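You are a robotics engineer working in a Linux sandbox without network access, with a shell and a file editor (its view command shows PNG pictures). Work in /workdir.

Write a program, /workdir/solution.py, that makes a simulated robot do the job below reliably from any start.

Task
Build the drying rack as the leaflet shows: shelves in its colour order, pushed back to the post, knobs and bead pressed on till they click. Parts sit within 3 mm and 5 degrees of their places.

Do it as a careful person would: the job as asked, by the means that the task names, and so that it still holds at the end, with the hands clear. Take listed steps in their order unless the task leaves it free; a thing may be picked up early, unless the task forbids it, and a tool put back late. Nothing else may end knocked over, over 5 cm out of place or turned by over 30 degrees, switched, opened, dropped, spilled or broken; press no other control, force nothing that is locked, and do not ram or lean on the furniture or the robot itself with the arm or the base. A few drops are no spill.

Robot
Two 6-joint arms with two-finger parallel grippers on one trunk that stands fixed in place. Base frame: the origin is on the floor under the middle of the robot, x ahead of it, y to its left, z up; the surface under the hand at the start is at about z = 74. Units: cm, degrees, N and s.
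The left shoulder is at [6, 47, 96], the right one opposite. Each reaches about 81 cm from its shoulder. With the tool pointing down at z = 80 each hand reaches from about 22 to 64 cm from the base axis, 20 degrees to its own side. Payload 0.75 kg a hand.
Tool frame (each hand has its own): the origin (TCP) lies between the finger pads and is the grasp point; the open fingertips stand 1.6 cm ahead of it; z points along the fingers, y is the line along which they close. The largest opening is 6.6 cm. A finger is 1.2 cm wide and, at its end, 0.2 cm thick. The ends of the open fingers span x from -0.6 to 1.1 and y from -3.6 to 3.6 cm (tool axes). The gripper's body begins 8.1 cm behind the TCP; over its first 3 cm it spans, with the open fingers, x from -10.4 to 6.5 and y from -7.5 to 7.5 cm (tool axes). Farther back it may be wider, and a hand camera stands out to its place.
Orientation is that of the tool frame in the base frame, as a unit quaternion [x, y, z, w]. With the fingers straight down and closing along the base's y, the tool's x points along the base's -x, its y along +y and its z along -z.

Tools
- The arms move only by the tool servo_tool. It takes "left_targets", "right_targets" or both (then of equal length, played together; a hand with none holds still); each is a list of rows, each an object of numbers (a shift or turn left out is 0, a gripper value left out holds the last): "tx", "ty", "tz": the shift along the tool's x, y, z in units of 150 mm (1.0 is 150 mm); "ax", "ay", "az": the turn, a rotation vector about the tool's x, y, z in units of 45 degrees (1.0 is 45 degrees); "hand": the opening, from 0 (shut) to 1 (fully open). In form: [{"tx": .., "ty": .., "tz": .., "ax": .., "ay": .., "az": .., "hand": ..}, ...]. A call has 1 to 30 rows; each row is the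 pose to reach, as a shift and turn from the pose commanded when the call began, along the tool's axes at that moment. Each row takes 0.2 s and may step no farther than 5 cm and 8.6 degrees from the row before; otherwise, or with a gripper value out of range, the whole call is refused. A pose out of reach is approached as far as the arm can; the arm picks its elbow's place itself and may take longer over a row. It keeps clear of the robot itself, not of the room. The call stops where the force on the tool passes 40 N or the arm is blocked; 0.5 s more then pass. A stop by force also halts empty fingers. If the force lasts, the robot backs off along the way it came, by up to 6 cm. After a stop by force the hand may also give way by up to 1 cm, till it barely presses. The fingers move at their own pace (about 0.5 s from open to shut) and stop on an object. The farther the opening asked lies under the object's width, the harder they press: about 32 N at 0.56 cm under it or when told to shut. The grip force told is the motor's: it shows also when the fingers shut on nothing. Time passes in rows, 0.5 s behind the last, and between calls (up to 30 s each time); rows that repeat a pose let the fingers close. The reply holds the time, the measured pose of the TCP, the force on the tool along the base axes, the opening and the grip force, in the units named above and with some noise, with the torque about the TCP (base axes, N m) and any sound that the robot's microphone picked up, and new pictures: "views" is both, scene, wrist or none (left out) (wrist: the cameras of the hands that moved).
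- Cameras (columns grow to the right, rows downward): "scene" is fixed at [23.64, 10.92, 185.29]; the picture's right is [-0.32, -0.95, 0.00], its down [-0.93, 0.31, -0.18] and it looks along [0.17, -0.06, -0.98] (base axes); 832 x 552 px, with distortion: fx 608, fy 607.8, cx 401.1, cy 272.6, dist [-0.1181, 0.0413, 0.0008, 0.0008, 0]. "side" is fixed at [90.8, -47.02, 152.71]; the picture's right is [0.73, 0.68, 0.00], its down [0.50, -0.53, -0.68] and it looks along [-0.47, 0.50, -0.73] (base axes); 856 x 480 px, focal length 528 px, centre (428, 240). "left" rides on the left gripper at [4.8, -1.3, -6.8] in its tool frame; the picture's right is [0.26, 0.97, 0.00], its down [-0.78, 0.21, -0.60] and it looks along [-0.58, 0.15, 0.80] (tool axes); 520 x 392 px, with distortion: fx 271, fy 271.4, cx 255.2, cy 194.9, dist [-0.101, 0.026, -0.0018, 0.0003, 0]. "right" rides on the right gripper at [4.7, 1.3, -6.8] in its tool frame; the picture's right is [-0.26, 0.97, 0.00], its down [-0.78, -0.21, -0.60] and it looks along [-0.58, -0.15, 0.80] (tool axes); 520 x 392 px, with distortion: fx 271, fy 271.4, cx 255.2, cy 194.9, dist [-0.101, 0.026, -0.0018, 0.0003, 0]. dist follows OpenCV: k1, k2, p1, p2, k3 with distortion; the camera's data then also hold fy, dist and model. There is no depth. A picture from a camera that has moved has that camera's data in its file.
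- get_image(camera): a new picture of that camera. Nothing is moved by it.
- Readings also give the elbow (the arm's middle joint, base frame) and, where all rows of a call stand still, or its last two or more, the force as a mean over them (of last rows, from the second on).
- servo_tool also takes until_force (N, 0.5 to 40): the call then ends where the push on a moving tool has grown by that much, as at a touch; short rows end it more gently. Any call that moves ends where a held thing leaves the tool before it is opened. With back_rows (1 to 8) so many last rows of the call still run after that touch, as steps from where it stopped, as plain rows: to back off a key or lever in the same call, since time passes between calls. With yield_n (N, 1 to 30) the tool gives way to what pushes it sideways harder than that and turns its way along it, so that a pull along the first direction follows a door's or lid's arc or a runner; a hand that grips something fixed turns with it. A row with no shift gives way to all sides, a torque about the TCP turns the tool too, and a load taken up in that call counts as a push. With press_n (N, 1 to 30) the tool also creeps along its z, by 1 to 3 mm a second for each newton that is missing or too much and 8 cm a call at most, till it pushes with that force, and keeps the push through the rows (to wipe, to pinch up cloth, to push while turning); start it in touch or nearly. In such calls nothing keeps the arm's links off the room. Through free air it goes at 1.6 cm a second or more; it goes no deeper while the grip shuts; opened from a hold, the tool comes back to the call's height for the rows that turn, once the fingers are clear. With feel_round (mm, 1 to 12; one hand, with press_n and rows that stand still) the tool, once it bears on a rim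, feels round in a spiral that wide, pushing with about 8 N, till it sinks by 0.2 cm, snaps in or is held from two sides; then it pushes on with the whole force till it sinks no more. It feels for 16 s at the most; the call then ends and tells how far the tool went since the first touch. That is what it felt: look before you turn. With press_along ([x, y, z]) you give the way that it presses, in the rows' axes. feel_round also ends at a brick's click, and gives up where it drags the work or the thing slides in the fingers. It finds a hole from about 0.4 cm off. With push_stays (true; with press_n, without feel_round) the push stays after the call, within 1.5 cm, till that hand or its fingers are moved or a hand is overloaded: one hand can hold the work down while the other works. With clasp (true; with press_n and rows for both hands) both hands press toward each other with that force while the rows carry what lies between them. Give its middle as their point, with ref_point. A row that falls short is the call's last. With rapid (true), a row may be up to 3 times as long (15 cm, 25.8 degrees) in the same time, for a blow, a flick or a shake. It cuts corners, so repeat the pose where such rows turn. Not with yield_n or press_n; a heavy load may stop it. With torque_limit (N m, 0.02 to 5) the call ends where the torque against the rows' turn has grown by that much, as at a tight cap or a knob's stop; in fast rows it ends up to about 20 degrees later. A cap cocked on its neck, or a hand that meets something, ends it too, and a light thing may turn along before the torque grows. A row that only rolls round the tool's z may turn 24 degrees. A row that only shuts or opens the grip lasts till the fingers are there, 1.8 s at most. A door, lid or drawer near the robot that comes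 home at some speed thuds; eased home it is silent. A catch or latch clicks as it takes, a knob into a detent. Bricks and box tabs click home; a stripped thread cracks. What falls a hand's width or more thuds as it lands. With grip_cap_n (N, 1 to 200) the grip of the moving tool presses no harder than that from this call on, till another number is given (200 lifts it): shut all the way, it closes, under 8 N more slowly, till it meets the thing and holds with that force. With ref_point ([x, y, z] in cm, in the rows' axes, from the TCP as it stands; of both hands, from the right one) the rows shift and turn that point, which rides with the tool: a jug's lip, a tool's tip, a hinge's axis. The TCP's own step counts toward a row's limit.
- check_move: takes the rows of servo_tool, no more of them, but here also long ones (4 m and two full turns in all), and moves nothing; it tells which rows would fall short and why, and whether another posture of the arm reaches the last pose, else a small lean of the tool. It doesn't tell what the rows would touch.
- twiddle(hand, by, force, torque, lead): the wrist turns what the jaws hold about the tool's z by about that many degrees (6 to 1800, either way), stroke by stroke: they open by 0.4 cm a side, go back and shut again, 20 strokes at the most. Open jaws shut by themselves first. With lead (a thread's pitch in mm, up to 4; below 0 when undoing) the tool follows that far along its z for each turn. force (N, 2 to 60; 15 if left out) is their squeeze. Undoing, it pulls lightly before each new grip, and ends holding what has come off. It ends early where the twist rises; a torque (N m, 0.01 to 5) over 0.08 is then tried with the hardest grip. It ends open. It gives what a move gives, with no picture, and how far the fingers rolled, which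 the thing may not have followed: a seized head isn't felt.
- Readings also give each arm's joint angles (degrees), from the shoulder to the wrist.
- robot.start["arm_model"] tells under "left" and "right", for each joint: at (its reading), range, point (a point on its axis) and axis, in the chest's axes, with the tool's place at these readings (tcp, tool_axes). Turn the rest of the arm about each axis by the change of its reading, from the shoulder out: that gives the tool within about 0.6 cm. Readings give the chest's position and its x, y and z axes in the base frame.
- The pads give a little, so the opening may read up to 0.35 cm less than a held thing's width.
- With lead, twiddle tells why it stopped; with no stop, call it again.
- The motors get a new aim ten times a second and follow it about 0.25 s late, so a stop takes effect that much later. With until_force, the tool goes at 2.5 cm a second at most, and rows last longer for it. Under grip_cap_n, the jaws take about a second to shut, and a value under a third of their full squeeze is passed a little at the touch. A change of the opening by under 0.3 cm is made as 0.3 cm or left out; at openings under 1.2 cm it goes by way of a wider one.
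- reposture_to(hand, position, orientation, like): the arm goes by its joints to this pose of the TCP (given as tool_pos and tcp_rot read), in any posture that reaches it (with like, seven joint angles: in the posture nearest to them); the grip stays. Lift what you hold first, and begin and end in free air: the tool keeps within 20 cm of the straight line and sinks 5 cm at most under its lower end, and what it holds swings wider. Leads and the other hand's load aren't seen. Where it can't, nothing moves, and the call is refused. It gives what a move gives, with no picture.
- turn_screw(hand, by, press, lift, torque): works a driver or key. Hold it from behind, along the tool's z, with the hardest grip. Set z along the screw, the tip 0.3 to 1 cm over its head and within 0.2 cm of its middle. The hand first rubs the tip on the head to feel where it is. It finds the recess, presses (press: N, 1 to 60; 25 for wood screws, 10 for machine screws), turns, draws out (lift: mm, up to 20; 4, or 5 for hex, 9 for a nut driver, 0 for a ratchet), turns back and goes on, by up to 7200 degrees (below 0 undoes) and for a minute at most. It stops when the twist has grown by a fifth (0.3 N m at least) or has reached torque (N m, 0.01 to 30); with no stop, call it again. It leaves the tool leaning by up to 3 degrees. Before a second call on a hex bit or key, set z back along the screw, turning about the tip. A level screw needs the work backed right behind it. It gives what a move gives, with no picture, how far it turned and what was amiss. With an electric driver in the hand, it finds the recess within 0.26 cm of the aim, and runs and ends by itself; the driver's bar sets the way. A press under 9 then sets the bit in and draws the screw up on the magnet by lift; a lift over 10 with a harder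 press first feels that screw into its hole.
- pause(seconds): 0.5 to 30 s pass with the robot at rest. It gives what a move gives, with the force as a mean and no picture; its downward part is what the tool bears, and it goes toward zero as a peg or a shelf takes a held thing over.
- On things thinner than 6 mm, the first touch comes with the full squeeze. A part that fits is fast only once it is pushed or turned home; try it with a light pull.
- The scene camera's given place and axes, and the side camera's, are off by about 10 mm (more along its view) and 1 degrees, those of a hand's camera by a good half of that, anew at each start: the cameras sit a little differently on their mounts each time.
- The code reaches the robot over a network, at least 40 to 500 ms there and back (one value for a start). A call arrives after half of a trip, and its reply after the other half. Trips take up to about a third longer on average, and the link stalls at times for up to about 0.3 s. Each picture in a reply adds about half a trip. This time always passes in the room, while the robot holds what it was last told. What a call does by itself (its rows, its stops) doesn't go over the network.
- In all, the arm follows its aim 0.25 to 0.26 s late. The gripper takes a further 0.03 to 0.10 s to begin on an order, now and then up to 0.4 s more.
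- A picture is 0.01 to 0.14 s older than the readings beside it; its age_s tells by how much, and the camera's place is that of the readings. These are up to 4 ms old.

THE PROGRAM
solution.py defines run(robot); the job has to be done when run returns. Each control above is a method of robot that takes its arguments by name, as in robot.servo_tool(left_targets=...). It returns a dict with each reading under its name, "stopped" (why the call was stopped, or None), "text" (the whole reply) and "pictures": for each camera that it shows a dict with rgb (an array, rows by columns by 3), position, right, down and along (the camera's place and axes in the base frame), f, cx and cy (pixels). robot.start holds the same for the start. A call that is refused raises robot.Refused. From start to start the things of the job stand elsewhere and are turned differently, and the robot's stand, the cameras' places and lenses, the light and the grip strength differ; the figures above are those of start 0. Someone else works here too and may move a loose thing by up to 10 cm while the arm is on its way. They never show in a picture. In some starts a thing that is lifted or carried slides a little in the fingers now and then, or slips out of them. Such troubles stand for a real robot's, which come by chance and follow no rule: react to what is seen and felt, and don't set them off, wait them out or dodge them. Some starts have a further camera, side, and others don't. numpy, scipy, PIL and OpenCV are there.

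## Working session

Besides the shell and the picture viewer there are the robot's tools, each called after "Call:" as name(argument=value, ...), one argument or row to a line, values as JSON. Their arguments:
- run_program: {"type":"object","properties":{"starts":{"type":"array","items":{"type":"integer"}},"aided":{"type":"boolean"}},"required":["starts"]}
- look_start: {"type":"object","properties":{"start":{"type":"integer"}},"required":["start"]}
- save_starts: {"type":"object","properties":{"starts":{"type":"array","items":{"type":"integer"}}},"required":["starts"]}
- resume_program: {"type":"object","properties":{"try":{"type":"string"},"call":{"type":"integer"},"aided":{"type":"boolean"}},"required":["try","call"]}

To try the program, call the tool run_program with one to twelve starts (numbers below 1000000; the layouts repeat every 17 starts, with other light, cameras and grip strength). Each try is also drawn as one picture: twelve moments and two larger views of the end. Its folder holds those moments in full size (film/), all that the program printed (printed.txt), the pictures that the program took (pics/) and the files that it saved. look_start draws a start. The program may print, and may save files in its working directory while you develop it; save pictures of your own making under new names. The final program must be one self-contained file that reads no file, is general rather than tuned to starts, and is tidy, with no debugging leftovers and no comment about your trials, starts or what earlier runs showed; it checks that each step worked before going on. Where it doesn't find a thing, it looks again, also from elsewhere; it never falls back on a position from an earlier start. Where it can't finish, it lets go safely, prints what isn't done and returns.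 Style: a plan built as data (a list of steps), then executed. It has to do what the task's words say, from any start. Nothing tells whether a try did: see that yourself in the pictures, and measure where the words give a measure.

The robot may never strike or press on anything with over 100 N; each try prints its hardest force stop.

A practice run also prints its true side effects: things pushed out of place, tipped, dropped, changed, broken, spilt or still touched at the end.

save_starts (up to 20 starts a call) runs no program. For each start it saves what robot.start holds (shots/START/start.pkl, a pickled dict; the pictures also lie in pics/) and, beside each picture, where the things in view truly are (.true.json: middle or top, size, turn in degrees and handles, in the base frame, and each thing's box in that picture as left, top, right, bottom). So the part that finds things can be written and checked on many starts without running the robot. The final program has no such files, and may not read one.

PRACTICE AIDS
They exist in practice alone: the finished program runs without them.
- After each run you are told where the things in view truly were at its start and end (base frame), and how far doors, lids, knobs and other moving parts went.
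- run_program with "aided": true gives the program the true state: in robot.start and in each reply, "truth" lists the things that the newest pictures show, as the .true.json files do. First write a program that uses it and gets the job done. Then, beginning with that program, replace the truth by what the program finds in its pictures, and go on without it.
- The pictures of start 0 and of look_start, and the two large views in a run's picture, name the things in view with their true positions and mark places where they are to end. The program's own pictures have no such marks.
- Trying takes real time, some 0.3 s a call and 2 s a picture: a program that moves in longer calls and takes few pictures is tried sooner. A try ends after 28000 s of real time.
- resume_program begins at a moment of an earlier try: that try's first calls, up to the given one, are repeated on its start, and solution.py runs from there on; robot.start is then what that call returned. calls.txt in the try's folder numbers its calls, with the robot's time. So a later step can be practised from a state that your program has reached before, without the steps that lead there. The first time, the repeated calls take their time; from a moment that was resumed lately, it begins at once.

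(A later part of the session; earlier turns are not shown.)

```bash
cd /workdir && wc -l src/*.py && cat src/_head.py src/a_geom.py src/e_parts.py
```

```text
     9 src/_head.py
   180 src/a_geom.py
   212 src/b_shape.py
    57 src/c_hand.py
   241 src/d_view.py
   173 src/e_parts.py
   155 src/f_belief.py
   123 src/g_space.py
   211 src/h_arms.py
   117 src/i_eyes.py
   153 src/j_find.py
   383 src/k_hands.py
   222 src/l_seek.py
   619 src/m_rack.py
   104 src/n_job.py
  2959 total
import itertools
import math
from dataclasses import dataclass

import cv2
import numpy as np
from scipy.sparse.csgraph import dijkstra
from scipy.spatial import ConvexHull
from scipy.spatial.transform import Rotation
# ---------------------------------------------------------------- geometry
# Lengths are in cm, angles in radians; a pose is a 4 x 4 matrix.

EX, EY, EZ = np.eye(3)
DEG = np.pi / 180


def unit(v):
    v = np.asarray(v, float)
    return v / np.linalg.norm(v, axis=-1, keepdims=True)


def norm(v):
    return float(np.linalg.norm(v))


def wrap(a):
    return (a + np.pi) % (2 * np.pi) - np.pi


def skew(v):
    return np.array([[0, -v[2], v[1]], [v[2], 0, -v[0]], [-v[1], v[0], 0.0]])


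def rot(w):
    """Rotation matrix of a rotation vector."""
    return cv2.Rodrigues(np.asarray(w, float))[0]


def rotvec(R):
    return Rotation.from_matrix(R).as_rotvec()


def about(axis, angle):
    """Rotation matrices about the x (0), y (1) or z (2) axis."""
    R, i, j = np.zeros(np.shape(angle) + (3, 3)), (axis + 1) % 3, (axis + 2) % 3
    R[..., axis, axis], R[..., j, i], R[..., i, j] = 1, np.sin(angle), -np.sin(angle)
    R[..., i, i] = R[..., j, j] = np.cos(angle)
    return R


def pose(p=(0, 0, 0), R=np.eye(3)):
    T = np.zeros(np.shape(p)[:-1] + (4, 4))
    T[..., :3, :3], T[..., :3, 3], T[..., 3, 3] = R, p, 1
    return T


def shift(x=0.0, y=0.0, z=0.0):
    return pose((x, y, z))


def turn(axis, angle):
    return pose(R=rot(np.asarray(axis, float) * angle))


def inv(T):
    return pose(-T[:3, :3].T @ T[:3, 3], T[:3, :3].T)


def apply(T, points):
    return np.asarray(points, float) @ T[:3, :3].T + T[:3, 3]


def moved(T, d):
    """The pose shifted along the axes of the frame that it is given in."""
    return pose(T[..., :3, 3] + np.asarray(d, float), T[..., :3, :3])


def frame(p, z, y):
    """The pose at p whose z axis is z and whose y axis is nearest to y."""
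    z = unit(z)
    y = unit(np.asarray(y, float) - z * np.dot(y, z))
    return pose(p, np.c_[np.cross(y, z), y, z])


def flat(x, y, z, yaw):
    return pose((x, y, z), rot(EZ * yaw))


def yaw_of(T):
    return float(np.arctan2(T[1, 0], T[0, 0]))


def heading(angle):
    return np.array([np.cos(angle), np.sin(angle), 0.0])


def gap(A, B):
    """Distance and angle between two poses."""
    return norm(A[:3, 3] - B[:3, 3]), norm(rotvec(A[:3, :3].T @ B[:3, :3]))


def blend(A, B, t):
    """The pose a share t of the way from A to B."""
    R = A[:3, :3] @ rot(rotvec(A[:3, :3].T @ B[:3, :3]) * t)
    return pose(A[:3, 3] + (B[:3, 3] - A[:3, 3]) * t, R)


def nudge(T, d):
    """The pose shifted by d[:3] and turned about its own origin by d[3:]."""
    return pose(T[:3, 3] + d[:3], rot(d[3:]) @ T[:3, :3])


def offset(A, B):
    """The six numbers that nudge A to B."""
    return np.r_[B[:3, 3] - A[:3, 3], rotvec(B[:3, :3] @ A[:3, :3].T)]


# -------------------------------------------------------------- kinematics

SIDE = {"left": 1, "right": -1}
OTHER = {"left": "right", "right": "left"}
UPPER_ARM = np.array([6.0, 0.0, 30.0])
FOREARM = 30.0
HAND_LENGTH = 19.97
JOINT_LOW = np.array([-175, -104, 2, -175, -105, -175]) * DEG
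JOINT_HIGH = np.array([175, 70, 178, 175, 126, 175]) * DEG


def shoulder(hand):
    return np.array([6.0, 47.0 * SIDE[hand], 96.0])


def chain(hand, q):
    """For postures: the tool's pose, and a point on and the direction of each joint's axis."""
    q = np.moveaxis(q, -1, 0)
    R0 = about(2, q[0])
    R1 = R0 @ about(1, q[1])
    elbow = shoulder(hand) + R1 @ UPPER_ARM
    R2 = R1 @ about(1, q[2])
    wrist = elbow + R2[..., 2] * FOREARM
    R3 = R2 @ about(2, q[3])
    R5 = R3 @ about(1, q[4]) @ about(2, q[5])
    points = np.stack([shoulder(hand) + 0 * elbow] * 2 + [elbow] + [wrist] * 3, -2)
    axes = np.stack([R0[..., 2], R0[..., 1], R0[..., 1], R2[..., 2], R3[..., 1], R5[..., 2]], -2)
    return pose(wrist + R5[..., 2] * HAND_LENGTH, R5), points, axes


def forward(hand, q):
    return chain(hand, q)[0]


def jacobian(hand, q):
    """Shift and turn of the tool for each joint's turn."""
    T, points, axes = chain(hand, q)
    return np.r_[np.cross(axes, T[:3, 3] - points).T, axes.T]


def solve(hand, T):
    """Joint angles with the elbow up for tool poses, and whether each is within reach."""
    x, y, z = np.moveaxis(T[..., :3, 3] - T[..., :3, 2] * HAND_LENGTH - shoulder(hand), -1, 0)
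    upper, bend = norm(UPPER_ARM), math.atan2(UPPER_ARM[0], UPPER_ARM[2])
    c = (x * x + y * y + z * z - upper * upper - FOREARM ** 2) / (2 * upper * FOREARM)
    knee = np.arccos(np.clip(c, -1, 1))
    waist = np.arctan2(y, x)
    lift = np.arctan2(np.hypot(x, y), z) - np.arctan2(FOREARM * np.sin(knee), upper + FOREARM * c)
    W = about(1, -lift - knee) @ about(2, -waist) @ T[..., :3, :3]
    q = [waist, lift - bend, knee + bend, np.arctan2(W[..., 1, 2], W[..., 0, 2]),
         np.arccos(np.clip(W[..., 2, 2], -1, 1)), np.arctan2(W[..., 2, 1], -W[..., 2, 0])]
    return np.stack(q, -1), np.abs(c) <= 1


def inverse(hand, T, near):
    """Joint angles for a tool pose, with the wrist as near as may be to a posture; None if out of reach."""
    q, reached = solve(hand, T)
    if abs(wrap(q[3] - near[3])) > np.pi / 2 and near[4] < 0.5:
        q[3:] = q[3] + np.pi, -q[4], q[5] + np.pi
    q[[3, 5]] = near[[3, 5]] + wrap(q[[3, 5]] - near[[3, 5]])
    return q if reached else None


def joints_of(reply, hand):
    """The joint readings, with the same sense of turning for both arms."""
    a = np.array(reply[hand + "_joint angles"]) * DEG
    s = -SIDE[hand]
    return np.array([s * a[0], a[1], a[3], s * a[4], a[5], s * a[6]])


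def tool_of(reply, hand):
    return pose(reply[hand + "_tool_pos"], Rotation.from_quat(reply[hand + "_tcp_rot"]).as_matrix())
# ------------------------------------------------------------------ the kit
# The rack's frame is that of its base: x to the right, y to the back, z up from the base's top.

TABLE = 74.0
BOARD, BOARD_HALF = 0.6, (15.0, 16.5)
BASE = (8.8, 7.6, 2.0)
SLOT_X, SLOT_Y, POST_Y = 6.1, -0.8, 5.63
TENON, PANEL_TOP, EAR_HOLE, EAR_TOP = 1.6, 15.0, 18.2, 19.9
PLATE = 0.43
RAILS = [1.28 + 3.5 * level for level in range(4)]
POST = (0.595, 15.0)
POST_DEPTH = 1.8
ROD_HEAD, ROD_LENGTH, ROD_TIP = 1.7, 14.7, 1.0
SHELF_HALF, SHELF_HIGH, TONGUE_END, PEG_Y, PEG_TOP = 5.75, 0.82, -10.32, -8.84, 1.77
KNOB = (1.05, 0.9)
BEAD = (1.1, 1.0)


@dataclass
class Grip:
    """The tool's pose in a thing's frame, the width between the fingers, and how much it is disliked."""
    tool: np.ndarray
    width: float
    cost: float


@dataclass
class Kind:
    """What is known of a sort of thing: turns are the ways in which it is like itself, rests those in which it can lie."""
    shape: Shape
    boxes: Boxes
    grips: list = ()
    turns: list = (np.eye(4),)
    rests: list = (np.eye(4),)


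def grips(point, across, way, width, tilts, cost=0.0, flips=(1, -1)):
    """Pinches whose fingertips reach a point along a way, tilted about the line between them."""
    found = []
    for tilt in tilts:
        tip = np.array(point, float) - np.multiply(way, 0.49 * abs(math.sin(tilt * DEG)))
        for flip in flips:
            tool = frame(tip, rot(np.multiply(across, tilt * DEG)) @ way, np.multiply(across, flip))
            found.append(Grip(tool @ shift(-0.38, 0, -TIP), width, cost + (tilt / 45) ** 2))
    return found


SPINS = [turn(EZ, a * DEG) for a in range(0, 360, 15)]
LYING = turn(EX, 90 * DEG)
UPSIDE_DOWN = turn(EX, np.pi)
LEANING = shift(z=1.0) @ turn(EX, 58.6 * DEG)


def base_kind():
    x, y, high = BASE
    a, b, front, back = SLOT_X - 0.483, SLOT_X + 0.483, SLOT_Y - 3.04, SLOT_Y + 3.04
    spans = [(-x, x, -y, front, -high, 0), (-x, x, back, y, -high, 0), (-a, a, front, back, -high, 0),
             (b, x, front, back, -high, 0), (-x, -b, front, back, -high, 0)]
    shape = Shape([box(*s) for s in spans], rims=[((0, POST_Y, 0), EZ, 0.615)])
    walls = [g for side in (-1, 1)
             for g in grips((side * (b + x) / 2, SLOT_Y, -0.85), EX, -EZ, x - b, range(-45, 46, 15))]
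    return Kind(shape, Boxes.of((-x, x, -y, y, -high, 0)), walls, rests=[shift(z=high)])


def panel_kind(inward):
    """A side panel whose rails lie toward +x (inward 1) or -x."""
    t, face = PLATE, inward * (PLATE + 0.8)
    ear = Solid([(a * (t - c), b * (1.6 - c), z) for a in (-1, 1) for b in (-1, 1)
                 for c, z in ((0, PANEL_TOP), (0, EAR_TOP - 0.2), (0.18, EAR_TOP))])
    rails = [Solid([(x, y, top - down) for x in (inward * t, face)
                    for y, down in ((-5.5, 0.7), (-5.5, 0.3), (-4.85, 0), (5.5, 0), (5.5, 0.7))]) for top in RAILS]
    plate, tenon = (-t, t, -5.5, 5.5, 0, PANEL_TOP), (-t, t, -2.98, 2.98, -TENON, 0)
    foot = Solid([(a * (t - c), b * (2.98 - c), z) for a in (-1, 1) for b in (-1, 1)
                  for c, z in ((0, 0), (0, 0.2 - TENON), (0.18, -TENON))])
    shape = Shape([box(*plate), foot, ear] + rails, rims=[((x, 0, EAR_HOLE), EX, 0.58) for x in (-t, t)])
    boxes = Boxes.of(plate, tenon, (-t, t, -1.6, 1.6, PANEL_TOP, EAR_TOP),
                     *[(inward * t, face, -5.5, 5.5, top - 0.7, top) for top in RAILS])
    return Kind(shape, boxes, grips((0, 0, EAR_HOLE - 1.9), EX, -EZ, 2 * t, range(-50, 51, 10)),
                rests=[shift(z=t) @ turn(EY, -inward * 90 * DEG)])


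def post_kind():
    r, length = POST
    pinches = [g for deep, cost in ((2.4, 0.0), (1.2, 0.5))
               for g in grips((0, 0, length - deep), EX, -EZ, 2 * r, range(0, 57, 8), cost)]
    return Kind(Shape([drum(r, 0, length, bevel=0.1)]), Boxes.of((-r, r, -r, r, 0, length)), pinches, SPINS,
                [shift(z=r) @ LYING])


def yoke_kind():
    a, b, h = SLOT_X - 0.5, SLOT_X + 0.5, PLATE
    spans = [(-8, 8, -2.6, -1.64, -h, h), (-8, 8, 1.64, 2.6, -h, h), (-a, a, -1.64, 1.64, -h, h),
             (b, 8, -1.64, 1.64, -h, h), (-8, -b, -1.64, 1.64, -h, h)]
    pinches = [g for x in (0, 4) for deep, cost in ((0.25, 0.0), (-0.14, 0.8))
               for g in grips((x, 0, -h - deep), EY, -EZ, 5.2, range(-40, 41, 10), cost + 0.2 * x)]
    return Kind(Shape([box(*s) for s in spans]), Boxes.of((-8, 8, -2.6, 2.6, -h, h)), pinches,
                [np.eye(4), turn(EZ, np.pi), UPSIDE_DOWN, turn(EY, np.pi)], [shift(z=h)])


def rod_kind():
    """The rod lies along z, with the underside of its head at the origin."""
    shape = Shape([drum(1.095, -ROD_HEAD, 0, bevel=0.2), drum(0.495, 0, ROD_LENGTH - ROD_TIP),
                   drum(0.376, ROD_LENGTH - ROD_TIP, ROD_LENGTH, bevel=0.1)])
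    boxes = Boxes.of((-1, 1, -1, 1, -ROD_HEAD, 0), (-0.47, 0.47, -0.47, 0.47, 0, ROD_LENGTH))
    return Kind(shape, boxes, grips((0, -0.7, -0.85), EX, -EY, 2.11, range(-50, 11, 10), flips=(1,)), SPINS,
                [shift(z=1.1) @ turn(EX, 92.5 * DEG)])


def shelf_kind():
    w, l, h = 5.555, SHELF_HALF, SHELF_HIGH
    inner = l - 0.94
    back = Solid([(a * (w - dx), l - dy, z) for a in (-1, 1) for z in (0, h)
                  for dx, dy in ((0, 0.94), (0, 0.475), (0.41, 0))])
    outline = [(1.69, -l)] + [(0.94 + 0.75 * math.cos(a), TONGUE_END + 0.75 - 0.75 * math.sin(a))
                              for a in np.arange(4) * np.pi / 6]
    solids = [box(-w, w, -l, -inner, 0, h), back, box(-w, 0.97 - w, -inner, inner, 0, h),
              box(w - 0.97, w, -inner, inner, 0, h), drum(0.39, h, PEG_TOP, 0, PEG_Y),
              Solid([(a * x, y, z) for x, y in outline for a in (-1, 1) for z in (0, h)])]
    solids += [box(k * 1.71 - 0.54, k * 1.71 + 0.54, -inner, inner, 0, 0.33) for k in range(-2, 3)]
    boxes = Boxes.of((-w, w, -l, l, 0, h), (-1.69, 1.69, TONGUE_END, -l, 0, h),
                     (-0.39, 0.39, PEG_Y - 0.39, PEG_Y + 0.39, h, PEG_TOP))
    pinches = [g for y, cost in ((-8.8, 0.0), (-7.5, 0.1))
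               for g in grips((0, y, 0.12), EX, -EZ, 3.38, (-16, -8, 0, 4, 8, 12, 16, 24, 32), cost)]
    return Kind(Shape(solids), boxes, pinches)


def knob_kind():
    """The knob stands along z with its hole below."""
    r, h = KNOB
    pinches = (grips((0, 0, 0.4 - h), EX, -EZ, 2 * r, (0, 10, 20, 30, 40, 48))
               + grips((0, 0, h - 0.4), EX, EZ, 2 * r, (40, 50)))
    return Kind(Shape([drum(r, -h, h, bevel=0.2)]), Boxes.of((-r, r, -r, r, -h, h)), pinches, SPINS,
                [shift(z=h), shift(z=r) @ LYING, shift(z=h) @ UPSIDE_DOWN])


def bead_kind():
    """The bead's hole opens toward -z."""
    r, h = BEAD
    return Kind(Shape([drum(r, -h, h, bevel=0.2)], rims=[((0, 0, -h), EZ, 0.5)]), Boxes.of((-r, r, -r, r, -h, h)),
                grips((0, -0.42, 0.1), EX, -EY, 2 * r, (-45, 0, 20, 30, 38, 45)), SPINS,
                [shift(z=r) @ LYING, shift(z=h), shift(z=h) @ UPSIDE_DOWN])


def board_kind(side):
    """A board that the kit is laid out on, with the holders of its parts."""
    (w, l), x = BOARD_HALF, -12.5 * side
    span = (-w, w, -l, l, 0, BOARD)
    holders = [(x - 1.6, x + 1.6, 5.2, 14.8, 0, 2.2)] + {
        1: [(10, 13, 5, 8, 0, 2.0), (-0.5, 0.5, 11.3, 14.9, 0, 2.0), (6.5, 7.5, 11.3, 14.9, 0, 2.0)],
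        -1: [(-5.2, -4.2, 10.4, 15.2, 0, 1.5), (0.2, 1.2, 10.4, 15.2, 0, 1.5), (-12.4, -10.6, 4.8, 7.4, 0, 0.95)]}[side]
    return Kind(Shape([box(*span)]), Boxes.of(span, *holders))


def leaflet_kind():
    """The leaflet leans on its stand, with the middle of its lower edge over the origin."""
    corners = apply(LEANING, [(-21, 0, 0), (21, 0, 0), (21, 29.7, 0), (-21, 29.7, 0)])
    shape = Shape([], lines=zip(corners, np.roll(corners, 1, 0)), blank=[Solid([*corners, *corners + EY * 0.2])])
    return Kind(shape, Boxes.join([Boxes.of((-21, 21, 0, 29.7, -3, 0), margin=1.0).at(LEANING), Boxes.of((-21, 21, 9, 20, 0, 16))]))


TINTS = {"blue": (-0.35, 0.44), "green": (-0.55, -0.5), "yellow": (0.2, -0.95), "red": (0.97, -0.08), "bead": (0.29, 0.56),
         "base": (0.28, -0.37), "rod": (0.28, -0.37), "post": (0.24, -0.35), "panel": (0.2, -0.33), "yoke": (0.03, -0.05),
         "board": (-0.03, -0.06), "table": (0.16, -0.29)}
COLOURS = ("blue", "green", "yellow", "red")
BOARDS = ("left board", "right board")
HOLDERS = {"left panel": ("left board", shift(-12.5, 10, BOARD + TENON)), "post": ("left board", shift(11.5, 6.5, BOARD)),
           "rod": ("left board", frame((-3.32, 13.1, 2.1), EX, EZ)), "right panel": ("right board", shift(12.5, 10, BOARD + TENON)),
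           "yoke": ("right board", shift(-2, 12.8, 2.03)), "bead": ("right board", frame((-11.5, 6.1, 1.7), EX, EZ))}
SHELF_KIND, KNOB_KIND = shelf_kind(), knob_kind()
KINDS = {"base": base_kind(), "left panel": panel_kind(1), "right panel": panel_kind(-1), "post": post_kind(),
         "yoke": yoke_kind(), "rod": rod_kind(), "bead": bead_kind(),
         "left board": board_kind(1), "right board": board_kind(-1), "leaflet": leaflet_kind(),
         **{c + " shelf": SHELF_KIND for c in COLOURS}, **{c + " knob": KNOB_KIND for c in COLOURS}}
```

```bash
cd /workdir && cat src/k_hands.py
```

```text
# ------------------------------------------------------- taking and carrying

REST = np.array([30, -18, 112, 0, 80, 0]) * DEG
ASIDE = np.array([88, -16, 112, 0, 80, 0]) * DEG
HOVER = 5.5
SPARE = 1.3
LIFT = 3.0
AWKWARD = 5.0
UNSEEN = Boxes.of((26, 60, -80, 80, TABLE, 96), (60, 100, -45, 45, TABLE, 101))
FLAT = spread((50, 50, 0.03), (0.1, 0.1, 500))


@dataclass
class Hold:
    """How a thing is taken: by which hand and grip, turned how where it lies and where it goes."""
    name: str
    hand: str
    grip: Grip
    take: np.ndarray
    put: np.ndarray


def backed(T, cm):
    return T @ shift(z=-cm)


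def lifted(T):
    return [T, moved(T, EZ * LIFT)]


class Hands:
    """Moves that any step needs: getting about, looking, taking and letting go."""

    def __init__(self, robot):
        self.belief = Belief()
        self.arms = Arms(robot, self.belief)
        self.eyes = Eyes(robot, self.belief, self.arms)
        self.fixed, self.clutter = [FURNITURE, UNSEEN], Boxes.of()
        self.holds, self.latest, self.failed = {}, None, []

    def things(self):
        return [name for name in KINDS if name in self.belief.local]

    def boxes(self, name, origin=None):
        return KINDS[name].boxes.at(self.belief.pose(name, origin))

    def held(self, hand):
        return [name for name in self.things() if self.belief.holder(name) == hand]

    def arm(self, hand):
        return Boxes.join([arm_boxes(hand, self.arms.posture(hand), self.arms.opening[hand])]
                          + [self.boxes(name) for name in self.held(hand)])

    def space(self, hand, opening, touch=(), without=(), more=(), alone=False):
        """What the arm has to keep clear of; alone leaves out the other arm and what either holds."""
        lying = [n for n in self.things() if not self.belief.holder(n) and n not in (*touch, *without)]
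        obstacles = self.fixed + [self.clutter] + [self.boxes(n) for n in lying] + list(more) + ([] if alone else [self.arm(OTHER[hand])])
        load = [] if alone else [self.boxes(n, hand) for n in self.held(hand)]
        return Space(hand, opening, obstacles, [self.boxes(n) for n in touch], Boxes.join(load) if load else None)

    def go(self, hand, q, opening=None):
        """Take the arm to a posture along a clear route."""
        if q is None:
            raise Trouble("out of the %s arm's reach" % hand)
        start = self.arms.posture(hand)
        if joint_way(start, q) < 0.5 and opening is None:
            return
        width = max(self.arms.opening[hand], opening or 0)
        route = self.space(hand, width).route(start, q)
        if route is None and not self.held(OTHER[hand]) and not self.resting(OTHER[hand]):
            self.rest(OTHER[hand])
            route = self.space(hand, width).route(start, q)
        if route is None:
            raise NoWay("no clear way for the %s arm" % hand)
        self.arms.follow(hand, route, opening, 0.8 if self.held(hand) else 1.2)

    def travel(self, hand, goal, opening=None):
        self.go(hand, posture(hand, goal), opening)

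    def rest(self, hand, where=REST):
        self.go(hand, where * [-SIDE[hand], 1, 1, 1, 1, 1])

    def resting(self, hand):
        return any(joint_way(self.arms.posture(hand), q * [-SIDE[hand], 1, 1, 1, 1, 1]) < 4 for q in (REST, ASIDE))

    def sweep(self, hand, poses, opening):
        """The room that an arm takes up at some tool poses."""
        postures = [posture(hand, T) for T in poses]
        return Boxes.join([arm_boxes(hand, q, opening) for q in postures if q is not None])

    def make_way(self, hand, poses):
        """Put the other arm to rest if it stands where this one is to work."""
        if not self.held(OTHER[hand]) and self.arm(OTHER[hand]).room(self.sweep(hand, poses, OPEN)).min() < 2.5:
            self.rest(OTHER[hand])

    def viewpoints(self, hand, points, far, way=None, avoid=(), screens=()):
        """Postures from which the hand's camera sees the points, the best first.

        The first points count most; way is the wanted line of sight, and the longer, the more it is wanted.
        """
        points = np.reshape(points, (-1, 3))
        middle, mount = points.mean(0), self.belief.local[hand + " camera"]
        outward = math.atan2(*(middle - shoulder(hand))[1::-1])
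        sight = mount[:3, :3] @ unit([0, -0.3, 1])
        leans = [(0, 0), (20, 180)] + [(tilt, swing) for tilt in (20, 40, 60) for swing in (-50, -25, 0, 25, 50)]
        tilt, swing, roll, cm = np.array([(*lean, roll, cm) for lean in leans for roll in range(0, 360, 20)
                                          for cm in (far, far * 1.25, far * 1.55)]).T
        R = about(2, outward + swing * DEG) @ about(1, np.pi - tilt * DEG) @ about(2, roll * DEG)
        found, good = postures_for(hand, pose(middle - R @ mount[:3, 3] - R @ sight * cm[:, None], R))
        costs = 0.5 * strain(found) + joint_way(self.arms.posture(hand), found) / 60 + (cm / far - 1) * 1.5
        costs += 0 if way is None else 6 * (norm(way) - R @ sight @ way)
        found, costs = found[good], costs[good]
        if not len(found):
            return []
        room = self.space(hand, OPEN, more=avoid).room(found)
        blocks = Boxes.join([self.boxes(n) for n in self.things() if n not in BOARDS
                             and self.belief.holder(n) is None] + list(screens))
        good = []
        for cost, q, left in zip(costs, found, room):
            if left >= SAFE_GAP:
                T = forward(hand, q)
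                eye = apply(T, mount[:3, 3])
                near = points + unit(eye - points) * 0.6
                hidden = Boxes.join([blocks, finger_boxes(OPEN - 1).at(T), finger_boxes(OPEN).at(T)]).hides(eye, near, -0.05)
                seen = apply(inv(T @ mount), points)
                hidden |= (np.abs(seen[:, :2]) > seen[:, 2:] * [0.85, 0.66]).any(1)
                lost = np.average(hidden, weights=1 / (1.0 + np.arange(len(points))))
                if lost < 0.6:
                    good.append((cost + 8 * lost, q))
        return [q for _, q in sorted(good, key=lambda item: item[0])]

    def watch(self, hand, points, far=18, way=None, avoid=(), screens=()):
        """Take an empty hand's camera to where it sees the points; False if there is no such place."""
        for q in [] if self.held(hand) else self.viewpoints(hand, points, far, way, avoid, screens)[:2]:
            try:
                self.go(hand, q, OPEN)
                return True
            except NoWay:
                continue
        return False

    @staticmethod
    def rate(space, tools):
        """How much each line of tool poses is disliked, without bound if it cannot be had; it is entered at its first."""
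        _, across, down = np.moveaxis(tools[..., 0, 2, :3], -1, 0)
        postures, good = line_postures(space.hand, np.concatenate([backed(tools[..., :1, :, :], HOVER * 0.8), tools], -3))
        strains = strain(postures)
        costs = strains[..., 1] + 0.4 * strains.max(-1) + 6 * np.abs(across)
        good = good[..., -1] & (np.abs(across) < 0.5) & (down < -0.4)
        if good.any():
            rooms = space.rooms(postures[good].reshape(-1, 6)).reshape(3, good.sum(), -1).min(2)
            costs[good] += 2 * np.maximum(0.1 - rooms[0], 0) + 1.2 * np.maximum(1.6 - rooms[1:].min(0), 0) ** 2
            good[good] = rooms.min(0) > 0
        return np.where(good, costs, np.inf)

    def options(self, name, path, hands=tuple(SIDE), more=(), without=()):
        """The ways to hold a thing at path[0] and along the other poses: cost and turn by hand and grip."""
        kind, found = KINDS[name], {}
        opening = min(OPEN, max(grip.width for grip in kind.grips) + SPARE)
        tools = np.array(path) @ (np.array(kind.turns) @ np.array([[grip.tool] for grip in kind.grips]))[:, :, None]
        for hand in hands:
            space = self.space(hand, opening, without=[name, *without], more=more, alone=True)
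            space.all = Boxes.join([space.all, kind.boxes.at(path[0])])
            for number, costs in enumerate(self.rate(space, tools)):
                if np.isfinite(costs.min()):
                    grip = kind.grips[number]
                    shun = sum(1.0 + 1.5 * (hold.grip is grip) for hold in self.failed if (hold.name, hold.hand) == (name, hand))
                    found[hand, number] = costs.min() + grip.cost / 2 + shun / 2, kind.turns[costs.argmin()]
        return found

    def ground(self, points):
        """The height of the table or board under each point."""
        on = [(np.abs(apply(inv(self.belief.pose(n)), points)[..., :2]) < BOARD_HALF).all(-1)
              for n in BOARDS if n in self.belief.local]
        return TABLE + BOARD * np.any(on, axis=0)

    def spots(self, name):
        """Poses in which the thing can be set down, clear of all else and near to either hand."""
        kind, found = KINDS[name], []
        others = Boxes.join([self.clutter] + [self.boxes(n)[int(n in BOARDS):] for n in self.things()
                                                                if not self.belief.rides(n, name)])
        grid = np.array([(x, y, 0) for x in np.arange(30, 58, 2.0) for y in np.arange(-50, 51, 2.0)])
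        outline = kind.shape.corners - kind.shape.centre
        for rest in kind.rests:
            spins = len(kind.turns) > 4 and abs(rest[2, 2]) > 0.9
            for R in [turn(EZ, a * DEG) @ rest for a in range(0, 1 if spins else 360, 45)]:
                under = self.ground(grid[:, None] + (outline + unit(outline) * 0.8) @ R[:3, :3].T)
                middle = apply(R, kind.shape.centre) * [1, 1, 0]
                poses = np.array([moved(R, p - middle + EZ * z) for p, z in zip(grid, under[:, 0])])
                room = kind.boxes.at(poses).room(others).reshape(len(poses), -1).min(1)
                costs = np.linalg.norm(grid - [[(40, 16, 0)], [(40, -16, 0)], [(34, 0, 0)]], axis=2) - 6 * room
                costs[:, (room < 0.8) | (np.ptp(under, axis=1) > 0)] = np.inf
                found += [poses[index] for index in set(costs.argmin(1)) if np.isfinite(costs.min())]
        return found

    def choose(self, name, path, hands=tuple(SIDE), more=()):
        """How to take a thing toward path[0], and where to set it down on the way if one hold will not do."""
        places = [self.belief.pose(name), None]
        options = [self.options(name, lifted(places[0])), self.options(name, path, hands, more)]

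        def best(i, j):
            return min([(options[i][key][0] + options[j][key][0], key) for key in options[i] if key in options[j]],
                       default=(np.inf, None))

        if best(0, 1)[0] > AWKWARD and options[0] and options[1]:
            places += self.spots(name)
            options += [self.options(name, lifted(T)) for T in places[2:]]
        stops = shortest_path([[best(i, j)[0] + AWKWARD * 0.7 for j in range(len(places))] for i in range(len(places))])
        if stops is None:
            raise Trouble("no hand can take the %s to its place" % name)
        hand, number = key = best(0, stops[1])[1]
        take, put = options[0][key][1], options[stops[1]][key][1]
        trace("note", "choice %s %s cost %.1f grip %d stops %d" % (name, hand, best(0, stops[1])[0], number, len(stops)))
        return Hold(name, hand, KINDS[name].grips[number], take, put @ inv(take)), places[stops[1]]

    def pinch(self, hold):
        """Bring the fingers to a thing, by sight, and shut them on it."""
        name, hand, arms, width = hold.name, hold.hand, self.arms, hold.grip.width

        def goal():
            return self.belief.pose(name) @ hold.take @ hold.grip.tool

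        self.make_way(hand, [goal(), backed(goal(), HOVER)])
        for _ in range(3):
            before = goal()
            self.travel(hand, backed(before, HOVER * 0.8), OPEN)
            if not self.eyes.look(hand, name):
                raise Missing(name)
            if gap(before, goal())[0] < 1.2 and gap(before, goal())[1] < 10 * DEG:
                break
        arms.line(hand, backed(goal(), 3.0), 0.9, min(OPEN, width + self.spare(name)))
        arms.line(hand, backed(goal(), 1.7), 0.7, point=FINGERTIP)
        arms.settle(hand, backed(goal(), 1.6), FINGERTIP, goal()[:3, 2], 0.1)
        arms.line(hand, goal(), 0.6, free=False, point=FINGERTIP)
        trace("miss", "take", arms.miss(hand, goal(), FINGERTIP))
        if 0.35 < norm(arms.miss(hand, goal(), FINGERTIP)) < 0.8:
            arms.line(hand, goal(), 0.3, free=False, point=FINGERTIP)
        if norm(arms.miss(hand, goal(), FINGERTIP)) > 0.45:
            arms.line(hand, backed(goal(), HOVER * 0.8), free=False)
            self.belief.loosen(name, SHIFTED / 4)
            raise Trouble("the fingers did not get down to the " + name)
        arms.settle(hand, goal(), FINGERTIP, goal()[:3, 2], 0.12, 1)
        found = arms.grip(hand, 0)
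        trace("note", "grip %s %.2f for %.2f, force %s" % (name, found, width, arms.reply[hand + "_gripper_force"]))
        if not width - 0.6 < found < width + 0.3:
            arms.grip(hand, width + self.spare(name))
            arms.line(hand, backed(arms.tool(hand), HOVER * 0.8))
            self.belief.loosen(name, SHIFTED)
            raise Trouble("the fingers did not shut on the %s as they should" % name)

    def take(self, hold):
        """Pinch a thing; from now on it rides with the hand."""
        name, self.latest = hold.name, hold
        self.pinch(hold)
        self.holds[name] = hold
        self.belief.attach(name, hold.hand)
        self.belief.loosen(name, self.eyes.in_fingers(name, spread((0.03, 0.1, 0.03), (1.0, 0.7, 1.0))))
        self.centre_in_fingers(name, inv(hold.take @ hold.grip.tool))

    @staticmethod
    def spare(name):
        return 0.55 if name == "base" else SPARE

    def centre_in_fingers(self, name, planned):
        """Shut fingers have the thing midway between them, with its faces along theirs."""
        belief = self.belief
        now = belief.local[name]
        rows = lever(FINGERTIP - now[:3, 3])
        d = rows @ offset(now, planned)
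        information = np.diag([0, 1 / 0.03 ** 2, 0, 1 / (0.8 * DEG) ** 2, 0, 1 / (0.8 * DEG) ** 2])
        belief.learn(belief.parent[name], name, rows.T @ information @ rows, rows.T @ information @ d)

    def lift(self, hold):
        """Raise a thing clear of where it lay, and see how it sits in the fingers."""
        height = self.belief.pose(hold.name)[2, 3] + LIFT
        for _ in range(3):
            rise = height - self.belief.pose(hold.name)[2, 3]
            if rise < 0.6:
                break
            self.arms.line(hold.hand, moved(self.arms.tool(hold.hand), EZ * rise), 0.8, free=False)
            self.eyes.look(hold.hand, hold.name)

    def set_down(self, hold, place):
        """Put a held thing down on the table or a board."""
        hand = hold.hand

        def goal(high):
            return moved(place @ hold.put @ inv(self.belief.local[hold.name]), EZ * high)

        self.make_way(hand, [goal(0), goal(LIFT)])
        self.travel(hand, goal(LIFT))
        self.eyes.look(hand, hold.name)
        self.arms.line(hand, goal(0.8), 0.8)
        self.arms.line(hand, goal(-0.15), 0.3, free=False)
        self.let_go(hold)
        self.belief.loosen(hold.name, spread(0.3, 5))
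        self.belief.assume(None, hold.name, place @ hold.put, FLAT)
        self.arms.grip(hand, OPEN)
        if not self.eyes.look(hand, hold.name):
            raise Missing(hold.name)

    def suit(self, hold, path, more=()):
        """Turn a held thing, as it truly sits in the fingers, the best way for a path; False if no way will do."""
        turns = np.array(KINDS[hold.name].turns)
        space = self.space(hold.hand, hold.grip.width + SPARE, more=more, alone=True)
        costs = self.rate(space, np.array(path) @ (turns @ inv(self.belief.local[hold.name]))[:, None])
        hold.put = turns[costs.argmin()]
        return np.isfinite(costs.min())

    def put_aside(self, hold):
        """Put a held thing down where there is room for it, or back into its holder."""
        name = hold.name
        places = self.spots(name)
        if name in HOLDERS:
            places.insert(0, self.belief.pose(HOLDERS[name][0]) @ HOLDERS[name][1])
        for place in places:
            if self.suit(hold, lifted(place)):
                return self.set_down(hold, place)
        raise Trouble("there is no place to put the %s down" % name)

    def touch(self, name, point, way, hands=tuple(SIDE), more=(), depth=0.0):
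        """Bring shut fingers along a way to a point of a thing, and so far on; tell the hand and its foremost point."""
        tools = np.array([frame((0, 0, 0), math.sin(tilt) * heading(swing) - math.cos(tilt) * EZ, flip * heading(swing + np.pi / 2))
                          for tilt in np.arange(0, 61, 10) * DEG for swing in np.arange(24) * 15 * DEG for flip in (1, -1)])
        tools = tools[(tools[:, :3, 2] @ way > 0.4) & (np.abs(tools[:, :3, 1] @ way) < 0.4)]
        tips = FINGERTIP + np.outer(np.clip(1.5 * tools[:, :3, 0] @ way, -0.49, 0.49), EX)
        tools[:, :3, 3] = -np.einsum("nij,nj->ni", tools[:, :3, :3], tips)

        def lines(shorts):
            return np.stack([moved(tools, apply(self.belief.pose(name), point) - way * d) for d in shorts], 1)

        riders = [other for other in self.things() if self.belief.rides(other, name)]
        costs = {hand: self.rate(self.space(hand, 0, riders, more=more, alone=True), lines([1.5, 0]))
                 + 0.05 * joint_way(self.arms.posture(hand), postures_for(hand, lines([0])[:, 0])[0])
                 + 2 * (1 - tools[:, :3, 2] @ way) for hand in hands if not self.held(hand)}
        hand = min(costs, key=lambda key: costs[key].min(), default=None)
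        if not hand or not np.isfinite(costs[hand].min()):
            raise Trouble("no hand can push the " + name)
        best = costs[hand].argmin()
        start = lines([2.5])[best, 0]
        if len(hands) > 1:
            self.make_way(hand, [start, backed(start, HOVER)])
        self.travel(hand, backed(start, 1.5), OPEN)
        if not self.eyes.look(hand, name):
            raise Missing(name)
        self.arms.grip(hand, 0)
        start, near, end = lines([2.0, 0.7, -depth])[best]
        self.arms.line(hand, start, 0.8)
        self.arms.line(hand, near, 0.6, point=tips[best])
        self.arms.settle(hand, near, tips[best], way, 0.15, 1)
        self.arms.line(hand, end, 0.25, free=False, point=tips[best])
        trace("miss", "poke", self.arms.miss(hand, end, tips[best]))
        return hand, tips[best]

    def draw_back(self, hand, way):
        """Take shut fingers away from what they have pushed along a way, and open them."""
        self.arms.line(hand, backed(moved(self.arms.tool(hand), -way * 2.2), 2.0), 0.8, free=False)
        self.arms.grip(hand, OPEN)

    def let_go(self, hold, parent=None):
        """Leave a held thing where it is."""
        del self.holds[hold.name]
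        self.belief.attach(hold.name, parent)
        self.belief.loosen(hold.name, spread(0.08, 1.0))
        self.withdraw(hold)

    def withdraw(self, hold):
        """Open the fingers and draw them back."""
        hand = hold.hand
        self.arms.grip(hand, min(OPEN, hold.grip.width + self.spare(hold.name)))
        self.arms.line(hand, backed(self.arms.tool(hand), HOVER * 0.75), 1.0, free=False)


class NoWay(Trouble):
    """An arm cannot get to where it is wanted."""


class Missing(Trouble):
    """A thing is not where it was thought to be."""

    def __init__(self, name):
        super().__init__("the %s is not where it was" % name)
        self.name = name
```

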